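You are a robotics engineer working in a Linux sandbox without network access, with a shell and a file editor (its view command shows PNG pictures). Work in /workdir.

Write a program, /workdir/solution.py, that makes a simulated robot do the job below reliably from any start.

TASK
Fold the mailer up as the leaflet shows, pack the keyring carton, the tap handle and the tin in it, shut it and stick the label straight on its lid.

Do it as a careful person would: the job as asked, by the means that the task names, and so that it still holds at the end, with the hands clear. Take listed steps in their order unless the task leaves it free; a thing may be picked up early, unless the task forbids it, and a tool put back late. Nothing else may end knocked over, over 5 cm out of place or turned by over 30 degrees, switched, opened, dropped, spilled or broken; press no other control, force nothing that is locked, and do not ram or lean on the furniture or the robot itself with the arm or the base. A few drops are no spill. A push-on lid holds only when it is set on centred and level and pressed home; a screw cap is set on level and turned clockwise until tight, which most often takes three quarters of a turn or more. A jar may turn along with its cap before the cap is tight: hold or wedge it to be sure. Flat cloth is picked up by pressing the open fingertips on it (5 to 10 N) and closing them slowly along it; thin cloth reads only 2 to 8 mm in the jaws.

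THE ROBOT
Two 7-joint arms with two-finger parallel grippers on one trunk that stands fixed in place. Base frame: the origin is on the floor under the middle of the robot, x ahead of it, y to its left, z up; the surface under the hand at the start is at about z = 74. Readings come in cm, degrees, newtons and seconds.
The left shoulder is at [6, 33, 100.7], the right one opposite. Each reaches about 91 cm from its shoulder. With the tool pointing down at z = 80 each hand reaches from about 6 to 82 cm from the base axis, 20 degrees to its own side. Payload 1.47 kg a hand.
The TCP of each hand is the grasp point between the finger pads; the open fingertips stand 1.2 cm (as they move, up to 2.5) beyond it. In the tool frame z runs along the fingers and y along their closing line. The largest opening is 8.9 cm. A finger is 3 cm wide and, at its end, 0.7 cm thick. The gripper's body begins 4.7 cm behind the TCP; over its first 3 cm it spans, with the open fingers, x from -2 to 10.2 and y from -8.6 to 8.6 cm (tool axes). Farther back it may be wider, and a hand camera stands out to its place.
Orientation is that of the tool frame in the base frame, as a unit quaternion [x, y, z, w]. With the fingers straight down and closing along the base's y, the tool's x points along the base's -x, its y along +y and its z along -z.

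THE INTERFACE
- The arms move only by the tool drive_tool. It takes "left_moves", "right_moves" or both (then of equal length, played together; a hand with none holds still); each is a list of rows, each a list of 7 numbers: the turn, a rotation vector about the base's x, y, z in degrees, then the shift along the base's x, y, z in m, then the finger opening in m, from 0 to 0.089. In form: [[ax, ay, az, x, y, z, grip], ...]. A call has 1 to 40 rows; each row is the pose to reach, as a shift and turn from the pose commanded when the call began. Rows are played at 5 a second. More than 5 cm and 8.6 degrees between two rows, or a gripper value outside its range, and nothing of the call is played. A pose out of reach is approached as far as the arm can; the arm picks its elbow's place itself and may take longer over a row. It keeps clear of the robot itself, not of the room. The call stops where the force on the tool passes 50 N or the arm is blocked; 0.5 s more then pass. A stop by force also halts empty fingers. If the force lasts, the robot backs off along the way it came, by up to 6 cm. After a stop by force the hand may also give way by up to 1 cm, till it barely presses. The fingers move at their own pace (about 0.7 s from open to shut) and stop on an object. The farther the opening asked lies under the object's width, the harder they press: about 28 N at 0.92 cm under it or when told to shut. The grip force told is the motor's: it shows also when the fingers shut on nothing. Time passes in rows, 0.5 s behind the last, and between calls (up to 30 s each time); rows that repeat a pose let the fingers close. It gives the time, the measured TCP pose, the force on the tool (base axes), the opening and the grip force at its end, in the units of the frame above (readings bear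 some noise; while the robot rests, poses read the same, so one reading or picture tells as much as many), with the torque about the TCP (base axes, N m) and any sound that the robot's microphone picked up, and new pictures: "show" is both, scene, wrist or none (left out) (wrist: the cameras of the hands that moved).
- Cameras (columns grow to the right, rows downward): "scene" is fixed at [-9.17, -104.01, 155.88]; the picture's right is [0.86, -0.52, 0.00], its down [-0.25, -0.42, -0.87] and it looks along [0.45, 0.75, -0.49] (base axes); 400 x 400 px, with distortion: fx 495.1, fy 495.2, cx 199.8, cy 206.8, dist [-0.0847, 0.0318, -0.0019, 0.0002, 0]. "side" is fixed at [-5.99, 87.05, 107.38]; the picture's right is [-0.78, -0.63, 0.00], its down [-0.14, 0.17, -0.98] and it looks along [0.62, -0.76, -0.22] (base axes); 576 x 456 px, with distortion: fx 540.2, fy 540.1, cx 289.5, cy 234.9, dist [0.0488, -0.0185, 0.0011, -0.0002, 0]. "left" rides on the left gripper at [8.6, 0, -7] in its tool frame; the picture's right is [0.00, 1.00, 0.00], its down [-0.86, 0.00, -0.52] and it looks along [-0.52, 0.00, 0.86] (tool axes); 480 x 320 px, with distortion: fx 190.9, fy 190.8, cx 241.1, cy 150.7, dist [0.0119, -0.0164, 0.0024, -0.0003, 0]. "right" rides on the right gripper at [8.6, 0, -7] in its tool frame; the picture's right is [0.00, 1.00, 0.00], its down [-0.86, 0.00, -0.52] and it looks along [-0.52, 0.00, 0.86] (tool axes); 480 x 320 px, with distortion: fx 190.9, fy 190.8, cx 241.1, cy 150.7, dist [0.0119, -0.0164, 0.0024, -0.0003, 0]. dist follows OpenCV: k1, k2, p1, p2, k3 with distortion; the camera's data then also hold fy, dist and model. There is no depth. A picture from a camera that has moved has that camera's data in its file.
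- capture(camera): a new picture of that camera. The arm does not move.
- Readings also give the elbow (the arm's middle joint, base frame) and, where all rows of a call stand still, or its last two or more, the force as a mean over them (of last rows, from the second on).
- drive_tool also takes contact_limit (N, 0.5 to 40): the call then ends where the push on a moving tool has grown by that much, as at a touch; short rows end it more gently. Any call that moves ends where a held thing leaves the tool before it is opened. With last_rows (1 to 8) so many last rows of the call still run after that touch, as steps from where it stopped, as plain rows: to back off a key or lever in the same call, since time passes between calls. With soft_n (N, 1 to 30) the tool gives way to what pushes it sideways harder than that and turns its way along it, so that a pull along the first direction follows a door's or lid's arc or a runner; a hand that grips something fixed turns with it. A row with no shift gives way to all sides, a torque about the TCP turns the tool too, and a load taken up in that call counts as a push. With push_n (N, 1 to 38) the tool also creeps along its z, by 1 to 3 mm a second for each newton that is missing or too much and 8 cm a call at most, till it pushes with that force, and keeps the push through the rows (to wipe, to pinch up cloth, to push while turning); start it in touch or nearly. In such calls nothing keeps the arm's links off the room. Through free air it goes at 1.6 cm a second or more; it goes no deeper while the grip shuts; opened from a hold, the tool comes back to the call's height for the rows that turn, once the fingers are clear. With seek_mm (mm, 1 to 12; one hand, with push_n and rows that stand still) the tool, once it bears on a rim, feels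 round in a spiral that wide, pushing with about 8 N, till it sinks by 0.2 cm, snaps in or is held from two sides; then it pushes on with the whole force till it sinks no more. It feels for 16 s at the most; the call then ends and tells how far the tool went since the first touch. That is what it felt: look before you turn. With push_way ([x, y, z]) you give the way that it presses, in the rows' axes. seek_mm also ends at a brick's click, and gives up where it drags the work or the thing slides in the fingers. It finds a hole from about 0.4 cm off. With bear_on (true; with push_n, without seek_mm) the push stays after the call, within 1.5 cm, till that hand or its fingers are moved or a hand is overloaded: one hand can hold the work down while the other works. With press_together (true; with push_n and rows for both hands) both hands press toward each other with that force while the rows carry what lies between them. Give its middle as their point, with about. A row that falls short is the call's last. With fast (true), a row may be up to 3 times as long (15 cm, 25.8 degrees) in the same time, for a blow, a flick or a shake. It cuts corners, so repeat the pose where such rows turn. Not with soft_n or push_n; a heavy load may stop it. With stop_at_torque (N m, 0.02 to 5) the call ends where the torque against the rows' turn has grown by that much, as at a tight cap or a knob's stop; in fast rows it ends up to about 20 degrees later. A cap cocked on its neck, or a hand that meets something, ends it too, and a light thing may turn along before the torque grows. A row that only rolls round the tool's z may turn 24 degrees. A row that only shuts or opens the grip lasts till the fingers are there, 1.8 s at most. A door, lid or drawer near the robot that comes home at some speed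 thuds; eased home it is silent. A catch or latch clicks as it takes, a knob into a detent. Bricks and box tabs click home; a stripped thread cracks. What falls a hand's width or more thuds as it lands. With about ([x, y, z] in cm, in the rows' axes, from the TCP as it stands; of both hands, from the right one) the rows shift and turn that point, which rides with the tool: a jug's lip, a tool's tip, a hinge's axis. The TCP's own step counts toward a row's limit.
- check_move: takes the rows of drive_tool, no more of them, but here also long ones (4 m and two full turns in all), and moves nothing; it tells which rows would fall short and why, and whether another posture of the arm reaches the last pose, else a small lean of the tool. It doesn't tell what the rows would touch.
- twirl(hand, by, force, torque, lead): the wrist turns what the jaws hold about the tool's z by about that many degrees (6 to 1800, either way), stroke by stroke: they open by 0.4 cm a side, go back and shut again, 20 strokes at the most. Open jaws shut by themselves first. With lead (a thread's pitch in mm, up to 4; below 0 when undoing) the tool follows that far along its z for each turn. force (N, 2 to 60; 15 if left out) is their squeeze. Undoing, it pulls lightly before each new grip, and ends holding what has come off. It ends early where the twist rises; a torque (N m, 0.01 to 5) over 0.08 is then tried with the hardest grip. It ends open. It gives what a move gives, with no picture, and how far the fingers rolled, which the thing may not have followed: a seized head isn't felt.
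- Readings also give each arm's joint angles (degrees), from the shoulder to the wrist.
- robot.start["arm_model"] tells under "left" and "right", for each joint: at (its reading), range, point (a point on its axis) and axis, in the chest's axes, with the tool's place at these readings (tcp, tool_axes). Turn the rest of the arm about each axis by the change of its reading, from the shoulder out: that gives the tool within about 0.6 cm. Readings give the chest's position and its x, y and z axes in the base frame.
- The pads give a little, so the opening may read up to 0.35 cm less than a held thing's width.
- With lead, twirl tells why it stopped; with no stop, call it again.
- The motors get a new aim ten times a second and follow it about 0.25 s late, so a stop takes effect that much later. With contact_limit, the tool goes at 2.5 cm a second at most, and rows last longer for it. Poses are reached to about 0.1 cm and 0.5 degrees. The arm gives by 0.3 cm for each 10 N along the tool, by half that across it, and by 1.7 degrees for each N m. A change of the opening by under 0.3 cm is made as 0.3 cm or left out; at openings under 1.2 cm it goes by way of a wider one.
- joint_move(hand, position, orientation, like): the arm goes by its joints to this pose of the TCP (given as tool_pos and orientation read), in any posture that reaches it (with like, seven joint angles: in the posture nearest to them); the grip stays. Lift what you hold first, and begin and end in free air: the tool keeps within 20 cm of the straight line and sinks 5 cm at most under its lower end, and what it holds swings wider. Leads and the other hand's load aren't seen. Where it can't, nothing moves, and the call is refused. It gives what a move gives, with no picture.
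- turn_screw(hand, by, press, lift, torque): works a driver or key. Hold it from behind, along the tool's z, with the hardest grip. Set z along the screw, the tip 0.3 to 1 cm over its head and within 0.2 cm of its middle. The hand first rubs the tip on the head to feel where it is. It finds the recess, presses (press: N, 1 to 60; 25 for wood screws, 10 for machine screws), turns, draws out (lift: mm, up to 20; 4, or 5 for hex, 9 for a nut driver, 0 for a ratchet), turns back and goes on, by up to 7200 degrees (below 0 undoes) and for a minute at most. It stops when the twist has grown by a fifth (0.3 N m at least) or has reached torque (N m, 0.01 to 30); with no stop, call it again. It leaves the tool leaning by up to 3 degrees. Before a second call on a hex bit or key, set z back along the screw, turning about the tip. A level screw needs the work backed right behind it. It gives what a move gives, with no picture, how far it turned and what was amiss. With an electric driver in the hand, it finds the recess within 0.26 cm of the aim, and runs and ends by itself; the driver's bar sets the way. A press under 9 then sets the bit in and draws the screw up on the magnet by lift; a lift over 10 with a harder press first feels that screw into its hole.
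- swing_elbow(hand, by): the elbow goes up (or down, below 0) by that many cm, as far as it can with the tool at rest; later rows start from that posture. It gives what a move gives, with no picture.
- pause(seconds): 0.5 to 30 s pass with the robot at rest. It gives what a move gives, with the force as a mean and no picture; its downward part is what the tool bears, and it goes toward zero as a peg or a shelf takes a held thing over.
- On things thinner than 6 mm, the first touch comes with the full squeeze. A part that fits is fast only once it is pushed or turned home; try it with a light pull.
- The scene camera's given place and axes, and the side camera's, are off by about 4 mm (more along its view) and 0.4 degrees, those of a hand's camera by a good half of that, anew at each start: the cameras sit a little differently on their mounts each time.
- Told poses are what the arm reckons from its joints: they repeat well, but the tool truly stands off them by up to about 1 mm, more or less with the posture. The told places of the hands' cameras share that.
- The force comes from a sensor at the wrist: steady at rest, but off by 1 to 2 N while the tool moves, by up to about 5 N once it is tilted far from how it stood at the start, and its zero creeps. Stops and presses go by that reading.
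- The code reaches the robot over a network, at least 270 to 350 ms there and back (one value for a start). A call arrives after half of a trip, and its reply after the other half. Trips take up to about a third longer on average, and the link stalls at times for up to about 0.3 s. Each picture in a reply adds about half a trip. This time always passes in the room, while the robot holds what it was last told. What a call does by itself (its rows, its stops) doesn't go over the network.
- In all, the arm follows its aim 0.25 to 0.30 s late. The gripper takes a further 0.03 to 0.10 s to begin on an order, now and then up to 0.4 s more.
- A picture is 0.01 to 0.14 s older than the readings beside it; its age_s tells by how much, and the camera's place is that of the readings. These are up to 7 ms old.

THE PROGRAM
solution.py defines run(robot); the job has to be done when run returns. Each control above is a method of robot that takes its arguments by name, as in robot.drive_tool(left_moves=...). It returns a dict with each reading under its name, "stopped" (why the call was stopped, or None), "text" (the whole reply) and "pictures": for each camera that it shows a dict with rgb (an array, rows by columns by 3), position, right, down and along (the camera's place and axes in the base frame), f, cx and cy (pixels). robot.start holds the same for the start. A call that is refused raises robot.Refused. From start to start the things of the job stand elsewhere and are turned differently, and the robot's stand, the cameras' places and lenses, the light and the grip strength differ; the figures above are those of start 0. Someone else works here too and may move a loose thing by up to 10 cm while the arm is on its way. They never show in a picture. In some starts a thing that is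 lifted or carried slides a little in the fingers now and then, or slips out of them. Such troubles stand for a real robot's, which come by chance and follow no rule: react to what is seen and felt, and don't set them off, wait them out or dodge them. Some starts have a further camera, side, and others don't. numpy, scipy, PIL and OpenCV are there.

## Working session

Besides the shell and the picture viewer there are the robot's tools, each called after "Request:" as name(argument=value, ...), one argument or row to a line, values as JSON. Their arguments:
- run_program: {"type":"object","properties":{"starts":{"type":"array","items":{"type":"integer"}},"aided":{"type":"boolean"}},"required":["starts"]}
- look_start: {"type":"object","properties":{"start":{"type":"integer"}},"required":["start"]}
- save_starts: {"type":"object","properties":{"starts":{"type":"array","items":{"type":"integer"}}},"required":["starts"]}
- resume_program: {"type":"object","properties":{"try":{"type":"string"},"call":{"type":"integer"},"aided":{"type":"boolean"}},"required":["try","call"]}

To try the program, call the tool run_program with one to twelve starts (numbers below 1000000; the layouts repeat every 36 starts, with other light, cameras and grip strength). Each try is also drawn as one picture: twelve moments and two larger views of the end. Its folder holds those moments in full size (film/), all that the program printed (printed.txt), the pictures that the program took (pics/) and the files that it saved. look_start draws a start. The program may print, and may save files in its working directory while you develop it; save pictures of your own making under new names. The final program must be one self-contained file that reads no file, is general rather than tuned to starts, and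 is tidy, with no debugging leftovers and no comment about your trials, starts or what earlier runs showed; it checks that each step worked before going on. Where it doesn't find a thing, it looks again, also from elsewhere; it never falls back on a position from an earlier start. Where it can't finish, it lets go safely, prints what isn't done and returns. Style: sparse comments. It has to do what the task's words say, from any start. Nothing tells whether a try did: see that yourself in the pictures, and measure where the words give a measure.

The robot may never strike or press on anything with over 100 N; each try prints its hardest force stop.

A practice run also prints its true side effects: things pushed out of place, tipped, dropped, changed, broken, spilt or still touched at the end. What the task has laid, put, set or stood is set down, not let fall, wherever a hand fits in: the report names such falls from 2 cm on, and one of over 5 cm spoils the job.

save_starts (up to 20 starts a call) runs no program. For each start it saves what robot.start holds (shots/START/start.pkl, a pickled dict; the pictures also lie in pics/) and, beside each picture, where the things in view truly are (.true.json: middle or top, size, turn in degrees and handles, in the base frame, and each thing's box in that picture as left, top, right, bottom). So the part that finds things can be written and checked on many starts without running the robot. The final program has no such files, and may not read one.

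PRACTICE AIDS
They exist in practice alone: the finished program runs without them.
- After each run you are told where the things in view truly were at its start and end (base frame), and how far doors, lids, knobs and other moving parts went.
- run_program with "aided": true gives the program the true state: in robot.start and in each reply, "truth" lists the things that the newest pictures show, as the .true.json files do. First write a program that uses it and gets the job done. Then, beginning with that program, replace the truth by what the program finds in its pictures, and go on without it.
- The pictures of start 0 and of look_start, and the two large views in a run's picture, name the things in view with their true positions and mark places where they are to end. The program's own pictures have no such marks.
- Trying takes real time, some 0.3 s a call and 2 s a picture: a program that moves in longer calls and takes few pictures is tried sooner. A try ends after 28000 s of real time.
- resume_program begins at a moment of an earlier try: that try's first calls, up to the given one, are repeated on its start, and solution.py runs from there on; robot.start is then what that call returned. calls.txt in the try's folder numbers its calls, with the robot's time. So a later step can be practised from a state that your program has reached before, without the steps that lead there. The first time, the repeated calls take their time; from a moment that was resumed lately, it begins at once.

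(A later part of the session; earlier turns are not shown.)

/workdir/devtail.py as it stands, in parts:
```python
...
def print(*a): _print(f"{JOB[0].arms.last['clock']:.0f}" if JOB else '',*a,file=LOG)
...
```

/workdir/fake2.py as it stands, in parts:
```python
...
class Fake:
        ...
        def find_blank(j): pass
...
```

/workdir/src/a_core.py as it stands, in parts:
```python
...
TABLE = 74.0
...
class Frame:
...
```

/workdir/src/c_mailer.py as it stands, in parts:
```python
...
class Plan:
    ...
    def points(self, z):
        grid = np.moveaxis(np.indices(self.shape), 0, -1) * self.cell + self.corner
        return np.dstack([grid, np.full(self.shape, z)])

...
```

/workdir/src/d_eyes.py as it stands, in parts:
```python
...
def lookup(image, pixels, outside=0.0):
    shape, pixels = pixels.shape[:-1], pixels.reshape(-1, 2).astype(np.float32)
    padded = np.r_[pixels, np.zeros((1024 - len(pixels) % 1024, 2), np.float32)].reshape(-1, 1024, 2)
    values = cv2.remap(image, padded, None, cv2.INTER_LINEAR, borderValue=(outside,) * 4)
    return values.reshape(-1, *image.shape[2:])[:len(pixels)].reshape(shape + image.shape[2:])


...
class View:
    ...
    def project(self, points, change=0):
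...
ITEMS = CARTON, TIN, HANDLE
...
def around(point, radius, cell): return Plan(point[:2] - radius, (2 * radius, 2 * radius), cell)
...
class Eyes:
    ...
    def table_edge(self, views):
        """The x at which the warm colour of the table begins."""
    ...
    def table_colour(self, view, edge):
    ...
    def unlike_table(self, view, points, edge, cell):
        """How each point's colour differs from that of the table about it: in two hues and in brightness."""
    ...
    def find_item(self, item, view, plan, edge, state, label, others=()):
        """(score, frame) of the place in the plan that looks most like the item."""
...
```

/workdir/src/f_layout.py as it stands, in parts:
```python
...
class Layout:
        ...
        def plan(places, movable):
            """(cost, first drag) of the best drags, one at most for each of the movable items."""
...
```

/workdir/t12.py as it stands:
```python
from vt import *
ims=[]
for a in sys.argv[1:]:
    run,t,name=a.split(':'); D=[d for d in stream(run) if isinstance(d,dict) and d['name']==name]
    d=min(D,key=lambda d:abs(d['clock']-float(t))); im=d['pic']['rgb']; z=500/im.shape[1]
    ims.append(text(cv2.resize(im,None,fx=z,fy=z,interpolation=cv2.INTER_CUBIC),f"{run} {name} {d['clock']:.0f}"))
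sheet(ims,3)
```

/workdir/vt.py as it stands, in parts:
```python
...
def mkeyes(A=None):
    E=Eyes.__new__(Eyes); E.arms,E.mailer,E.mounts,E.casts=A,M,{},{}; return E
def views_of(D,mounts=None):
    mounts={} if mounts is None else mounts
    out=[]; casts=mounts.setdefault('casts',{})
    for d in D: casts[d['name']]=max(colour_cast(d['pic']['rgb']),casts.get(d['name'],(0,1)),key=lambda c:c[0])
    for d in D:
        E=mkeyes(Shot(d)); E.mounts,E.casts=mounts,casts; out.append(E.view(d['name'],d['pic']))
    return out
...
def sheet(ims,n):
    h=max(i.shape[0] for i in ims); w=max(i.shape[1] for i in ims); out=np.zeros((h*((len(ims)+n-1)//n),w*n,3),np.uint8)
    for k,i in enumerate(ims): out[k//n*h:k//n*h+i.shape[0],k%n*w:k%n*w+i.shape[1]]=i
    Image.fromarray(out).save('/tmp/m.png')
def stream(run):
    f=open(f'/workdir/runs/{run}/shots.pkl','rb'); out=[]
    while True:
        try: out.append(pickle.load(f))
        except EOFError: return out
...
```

```bash
cd /workdir && python3 t12.py 077_start45:4:left 077_start45:17:left 077_start45:20:left 077_start45:45:left 077_start45:53:left 077_start45:56:left; cat t26.py; echo ------; cat t27.py; echo -----; cat vt.py
```

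```text
"""survey bench with degraded pictures: t26.py level [seed]"""
from vt import *
from f_layout import ROOM, BLANK
import os,zlib
def spoil(D,level,seed):
    rng=np.random.default_rng(seed); P={}; out=[]
    for d in D:
        n=d['name']
        if n not in P: P[n]=(np.exp(level*rng.uniform(-.13,.13,3)*[1,.4,1])*np.exp(level*rng.uniform(-.35,.25)),level*rng.uniform(0,1.0),level*rng.uniform(0,5))
        k=os.environ.get('K'); g,b,z=P[n]; m=np.exp(np.log(g).mean())
        if k: P[n]={'w':(np.exp(rng.uniform(-.2,.2)*np.array([1,0,-1])+rng.uniform(-.05,.05,3)),0,0),'c':(g/g[1],0,0),'b':(np.ones(3)*m,0,0),'s':(np.ones(3),b,0)}[k]
        g,b,z=P[n]; im=d['pic']['rgb'].astype(np.float32)
        if level:
            if b>0.2: im=cv2.GaussianBlur(im,(0,0),b)
            im=np.clip(im*g+rng.normal(0,z,im.shape),0,255)
        out.append({**d,'pic':{**d['pic'],'rgb':im.astype(np.uint8)}})
    return out,P
EDGE={}
for r in os.listdir('runs'):
    if r[:3] in ('065','068','069','070'):
        l=[l for l in open(f'runs/{r}/log.txt') if 'GOAL' in l]
        if l: EDGE[int(r.split('start')[1])%36]=float(l[0].split('edge')[1])
def one(a):
    run,level,seed=a; cv2.setNumThreads(1)
    D=[d for d in stream(run) if isinstance(d,dict)][:5]; T={}
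    for d in D: T.update(d['truth'])
    D,P=spoil(D,level,zlib.crc32(run.encode())+seed); m={}; V=views_of(D,m); E=mkeyes(); E.mounts=m; views=V[:4]; bad=[]
    st=E.find_blank([V[4]]+views); edge=E.table_edge(views); e0=EDGE[int(run.split('start')[1])%36]
    if abs(edge-e0)>1: bad.append(f'edge {edge} {e0}')
    if st is None: return run,['NO BLANK',{k:np.round(np.r_[v[0],v[1]],2).tolist() for k,v in P.items()}]
    t=T.get('mailer')
    if t and (norm(st[:2]-t['centre'][:2])>0.6 or abs(wrap(st[2]-t['yaw']-90))>1.5): bad.append(f'blank {st[:3]}')
    sc,L=max((E.find_label(v,Plan((edge,-60),(42,70),0.4),edge) for v in views[1::2]),key=lambda f:f[0]); t=T.get('label')
    err=norm(L.o[:2]-t['centre'][:2]) if t else 0
    if sc<0.9 or err>1.5: bad.append(f'label {sc:.2f} err {err:.1f}')
    for item in ITEMS:
        sc,F=max((E.find_item(item,v,Plan((edge,-65),(55,130),0.4),edge,st,L) for v in views[::2]),key=lambda f:f[0]); t=T.get(item.name)
        err=norm(F.o[:2]-t['centre'][:2]) if t else 0
        if err>2 or sc<0.5: bad.append(f'{item.name} {sc:.2f} err {err:.1f}')
    return run,bad,E.table_end(views[0],edge)
if __name__=='__main__':
    from multiprocessing import Pool
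    runs={r.split('start')[1]:r for r in sorted(os.listdir('runs')) if r[:3] in ('065','068','069','070')}
    R=Pool(2).map(one,[(r,float(sys.argv[1]),int((sys.argv+[0])[2])) for r in runs.values()])
    if sys.argv[1]=='0': pickle.dump({r[0]:r[2] for r in R},open('/tmp/ends.pkl','wb'))
    ends=pickle.load(open('/tmp/ends.pkl','rb'))
    for r in R:
        if len(r)>2 and abs(r[2]-ends[r[0]])>2: r[1].append(f'end {r[2]} {ends[r[0]]}')
        if r[1]: print(r[0],*r[1],sep=' | ')
    print(len(R),'runs')
------
"""tracker + close item + label bench with degraded pictures: t27.py level runs..."""
from t26 import *
import devnames
def jobs(run):
    f=open(f'/workdir/runs/{run}/jobs.pkl','rb'); return pickle.load(f)
def one(a):
    run,level=a; cv2.setNumThreads(1); S=stream(run); idx=[k for k,d in enumerate(S) if isinstance(d,dict)]
    D,P=spoil([S[k] for k in idx],level,zlib.crc32(run.encode()))
    for k,d in zip(idx,D): S[k]=d
    m=jobs(run)['mounts']; views_of(D[:5],m); E=mkeyes(); E.mounts=m; out=[]; cur=[]; n=0; qs=[]
    for d in S:
        if isinstance(d,dict): cur.append(d); continue
        _,before,exp,true,known,used=d; V=views_of([x for x in cur if x['name']!='scene' and x['tag'].endswith('look')][-2:],m); t=cur[-1]['clock']; cur=[]; n+=1
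        st=E.track(V,before,exp)
        if st is None: out.append(f'{t:.0f} LOST'); continue
        qs.append(E.quality(V,st))
        e=np.abs(st-true); e0=np.abs(used-true); lim=np.r_[.5,.5,2,np.full(len(CREASES),9)]
        bad=[k for k in np.flatnonzero((e>lim)&(e>e0+lim/2))]
        if bad: out.append(f'{t:.0f} '+' '.join(f'{devnames.N[k]}{st[k]:.0f}/{true[k]:.0f}'+('' if k<3 or CREASES[k-3] in known else '?') for k in bad))
    return run,n,round(min(qs),2),out,{k:np.round(np.r_[v[0],v[1],v[2]],1).tolist() for k,v in P.items() if k!='scene'}
if __name__=='__main__':
    from multiprocessing import Pool
    for r in Pool(2).imap(one,[(r,float(sys.argv[1])) for r in sys.argv[2:]]): print(*r[:4],r[4] if r[3] else '',flush=True)
-----
import sys,pickle,time,json,glob
sys.path.insert(0,'/workdir/src')
from d_eyes import *
from b_arms import *
from PIL import Image
np.set_printoptions(precision=2,suppress=True,linewidth=170)
ST0=pickle.load(open('/workdir/shots/0/start.pkl','rb'))
class Shot(Arms):
    def __init__(A,d):
        A.d=d; A.chains={s:Chain(s,ST0['arm_model'][HAND[s]],ST0['chest position']) for s in HAND}
    def pose(A,s): return A.d['pose'][s][0],Rot.from_quat(A.d['pose'][s][1])
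    def opening(A,s): return A.d['pose'][s][2]
    def joints(A,s): return np.reshape(A.d['q'][s],(1,7))
def mkeyes(A=None):
    E=Eyes.__new__(Eyes); E.arms,E.mailer,E.mounts,E.casts=A,M,{},{}; return E
def views_of(D,mounts=None):
    mounts={} if mounts is None else mounts
    out=[]; casts=mounts.setdefault('casts',{})
    for d in D: casts[d['name']]=max(colour_cast(d['pic']['rgb']),casts.get(d['name'],(0,1)),key=lambda c:c[0])
    for d in D:
        E=mkeyes(Shot(d)); E.mounts,E.casts=mounts,casts; out.append(E.view(d['name'],d['pic']))
    return out
def start_shots(s):
    r=pickle.load(open(f'/workdir/shots/{s}/start.pkl','rb'))
    return [dict(name=n,pic=p,q={s:r[h+'_joint angles'] for s,h in HAND.items()},pose={s:(np.array(r[h+'_tool_pos']),r[h+'_orientation'],r[h+'_opening']) for s,h in HAND.items()}) for n,p in r['pictures'].items()]
M=Mailer()
def draw(v,state=None,z=2,crop=None):
    im=np.clip(v.rgb,0,255).astype(np.uint8); im[v.robot<900]=im[v.robot<900]*0.7+[60,0,0]
    im=cv2.resize(im,None,fx=z,fy=z,interpolation=cv2.INTER_CUBIC)
    if state is not None:
        P=M.edges(state,v.eye)[0]; o,c=M.telling(state,v.eye); k=v.shows(P); px=(v.project(P)+0.5)*z-0.5
        for m,col in ((o&k,(255,0,255)),(c&k,(255,255,0))):
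            for p in px[m]: cv2.circle(im,tuple(np.round(p*4).astype(int)),4,col,-1,shift=2)
    return im
def sheet(ims,n):
    h=max(i.shape[0] for i in ims); w=max(i.shape[1] for i in ims); out=np.zeros((h*((len(ims)+n-1)//n),w*n,3),np.uint8)
    for k,i in enumerate(ims): out[k//n*h:k//n*h+i.shape[0],k%n*w:k%n*w+i.shape[1]]=i
    Image.fromarray(out).save('/tmp/m.png')
def stream(run):
    f=open(f'/workdir/runs/{run}/shots.pkl','rb'); out=[]
    while True:
        try: out.append(pickle.load(f))
        except EOFError: return out
def looks(run):
    out,D=[],[]
    for d in stream(run):
        if isinstance(d,dict): D.append(d)
        else: out.append((D,*d[1:])); D=[]
    return out
def zoom(v,centre,size=22,px=320,state=None):
    c=v.project(np.array([centre],float))[0]; r=size*v.focal[0]/max(((centre-v.eye)@v.axes[2]),5); z=px/(2*r)
    A=np.array([[z,0,px/2-z*c[0]],[0,z,px/2-z*c[1]]]); im=cv2.warpAffine(np.clip(v.rgb*1.25,0,255).astype(np.uint8),A,(px,px),flags=cv2.INTER_CUBIC)
    if state is not None:
        P=M.edges(state,v.eye)[0]; o,k=M.telling(state,v.eye); s=v.shows(P); p=v.project(P)*z+A[:,2]
        for m,col in ((o&s,(255,0,255)),(k&s,(255,255,0))):
            for q in p[m]: cv2.circle(im,tuple(np.round(q*4).astype(int)),3,col,-1,shift=2)
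    return im
def text(im,t): cv2.putText(im,t,(3,12),0,0.4,(255,255,0),1); return im
```

View /tmp/m.png

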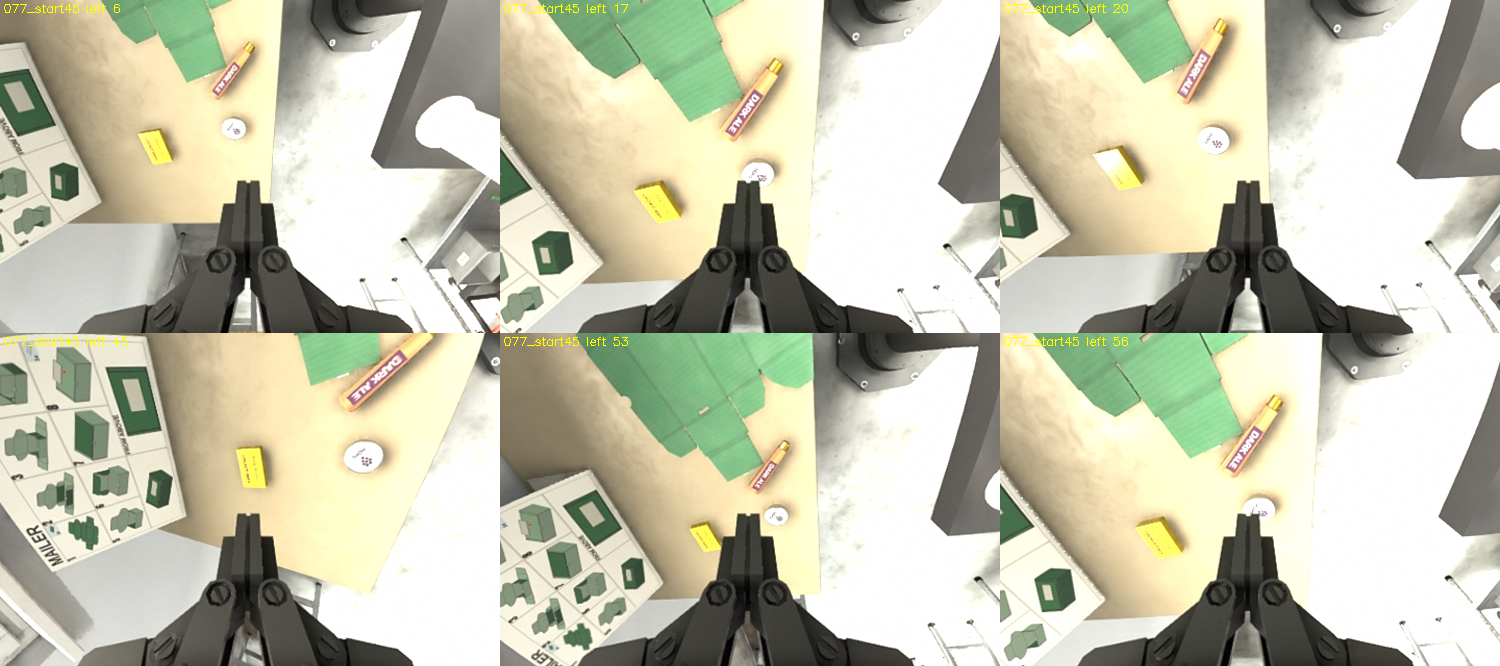

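```bash
cd /workdir && cat > t35.py <<'E'
from vt import *
run=sys.argv[1]; name=sys.argv[2]; item=[i for i in ITEMS if name in i.name][0]
D=[d for d in stream(run) if isinstance(d,dict)]; m={}; V=views_of(D[:5],m); E=mkeyes(); E.mounts=m
st=E.find_blank([V[4]]+V[:4]); edge=E.table_edge(V[:4]); L=Frame((60,-31),0); ims=[]
for t in sys.argv[3:]:
    d=min([d for d in D if d['name']=='left'],key=lambda d:abs(d['clock']-float(t))); v=views_of([d],m)[0]
    c=np.array([x for x in D if item.name in x['truth']][0]['truth'][item.name]['centre']); plan=around(c,15,0.25); points=plan.points(TABLE+1.1)
    off,shown=E.unlike_table(v,points,edge,plan.cell)
    rgb=lookup(v.rgb,v.project(points)); raw=lookup(d['pic']['rgb'],v.project(points))
    print(t,np.exp(E.table_colour(v,edge))-10,m['casts']['left'],[raw[k,60].tolist() for k in range(30,120,15)],E.find_item(item,v,plan,edge,st,L)[0])
    for im in (rgb,128+off[...,[0,0,0]]*500,128+off[...,[1,1,1]]*500,128+off[...,[2,2,2]]*300): ims.append(cv2.resize(np.clip(im,0,255).astype(np.uint8),(300,300)))
sheet(ims,4)
E
python3 t35.py 077_start45 handle 17 56
```

```text
17 [244.17 230.26 188.99] (np.int64(13020), array([0.97, 1.  , 1.03], dtype=float32)) [[255, 255, 224], [254, 234, 183], [255, 251, 250], [217, 211, 164], [138, 208, 146], [254, 248, 197]] 0.41894442
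56 [246.67 234.92 192.41] (np.int64(13020), array([0.97, 1.  , 1.03], dtype=float32)) [[255, 255, 241], [255, 243, 190], [255, 253, 252], [217, 210, 161], [146, 221, 155], [255, 254, 210]] 0.2466088
```

View /tmp/m.png

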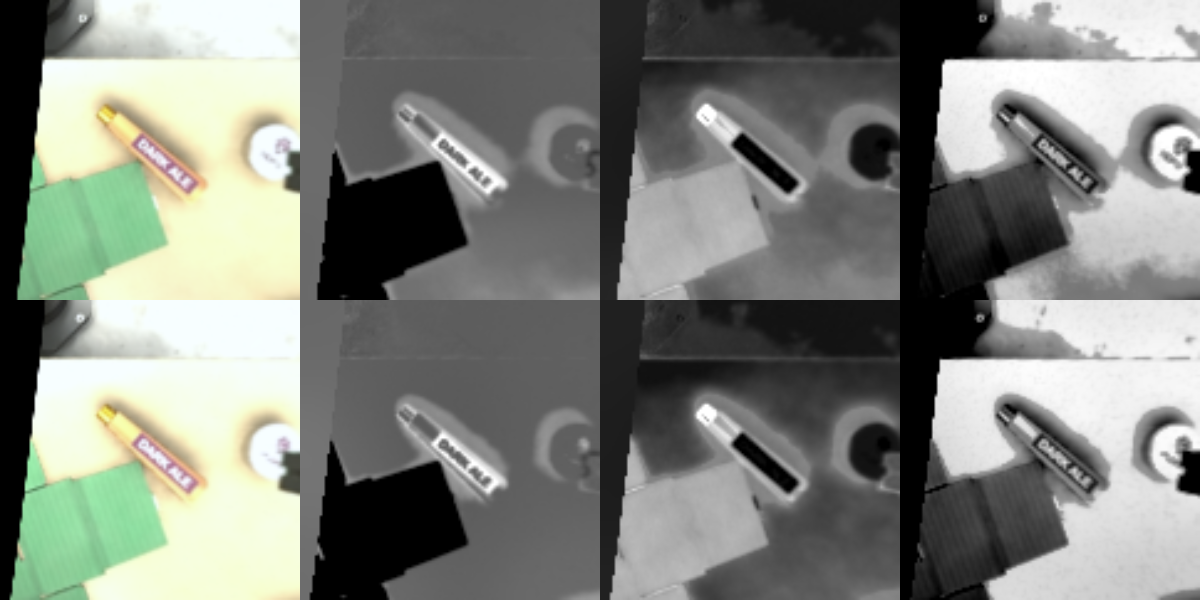

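```bash
cd /workdir; wc -l src/*.py
```

```text
  158 src/a_core.py
  150 src/b_arms.py
  146 src/c_mailer.py
  410 src/d_eyes.py
  391 src/e_moves.py
  130 src/f_layout.py
  500 src/g_job.py
 1885 total
```

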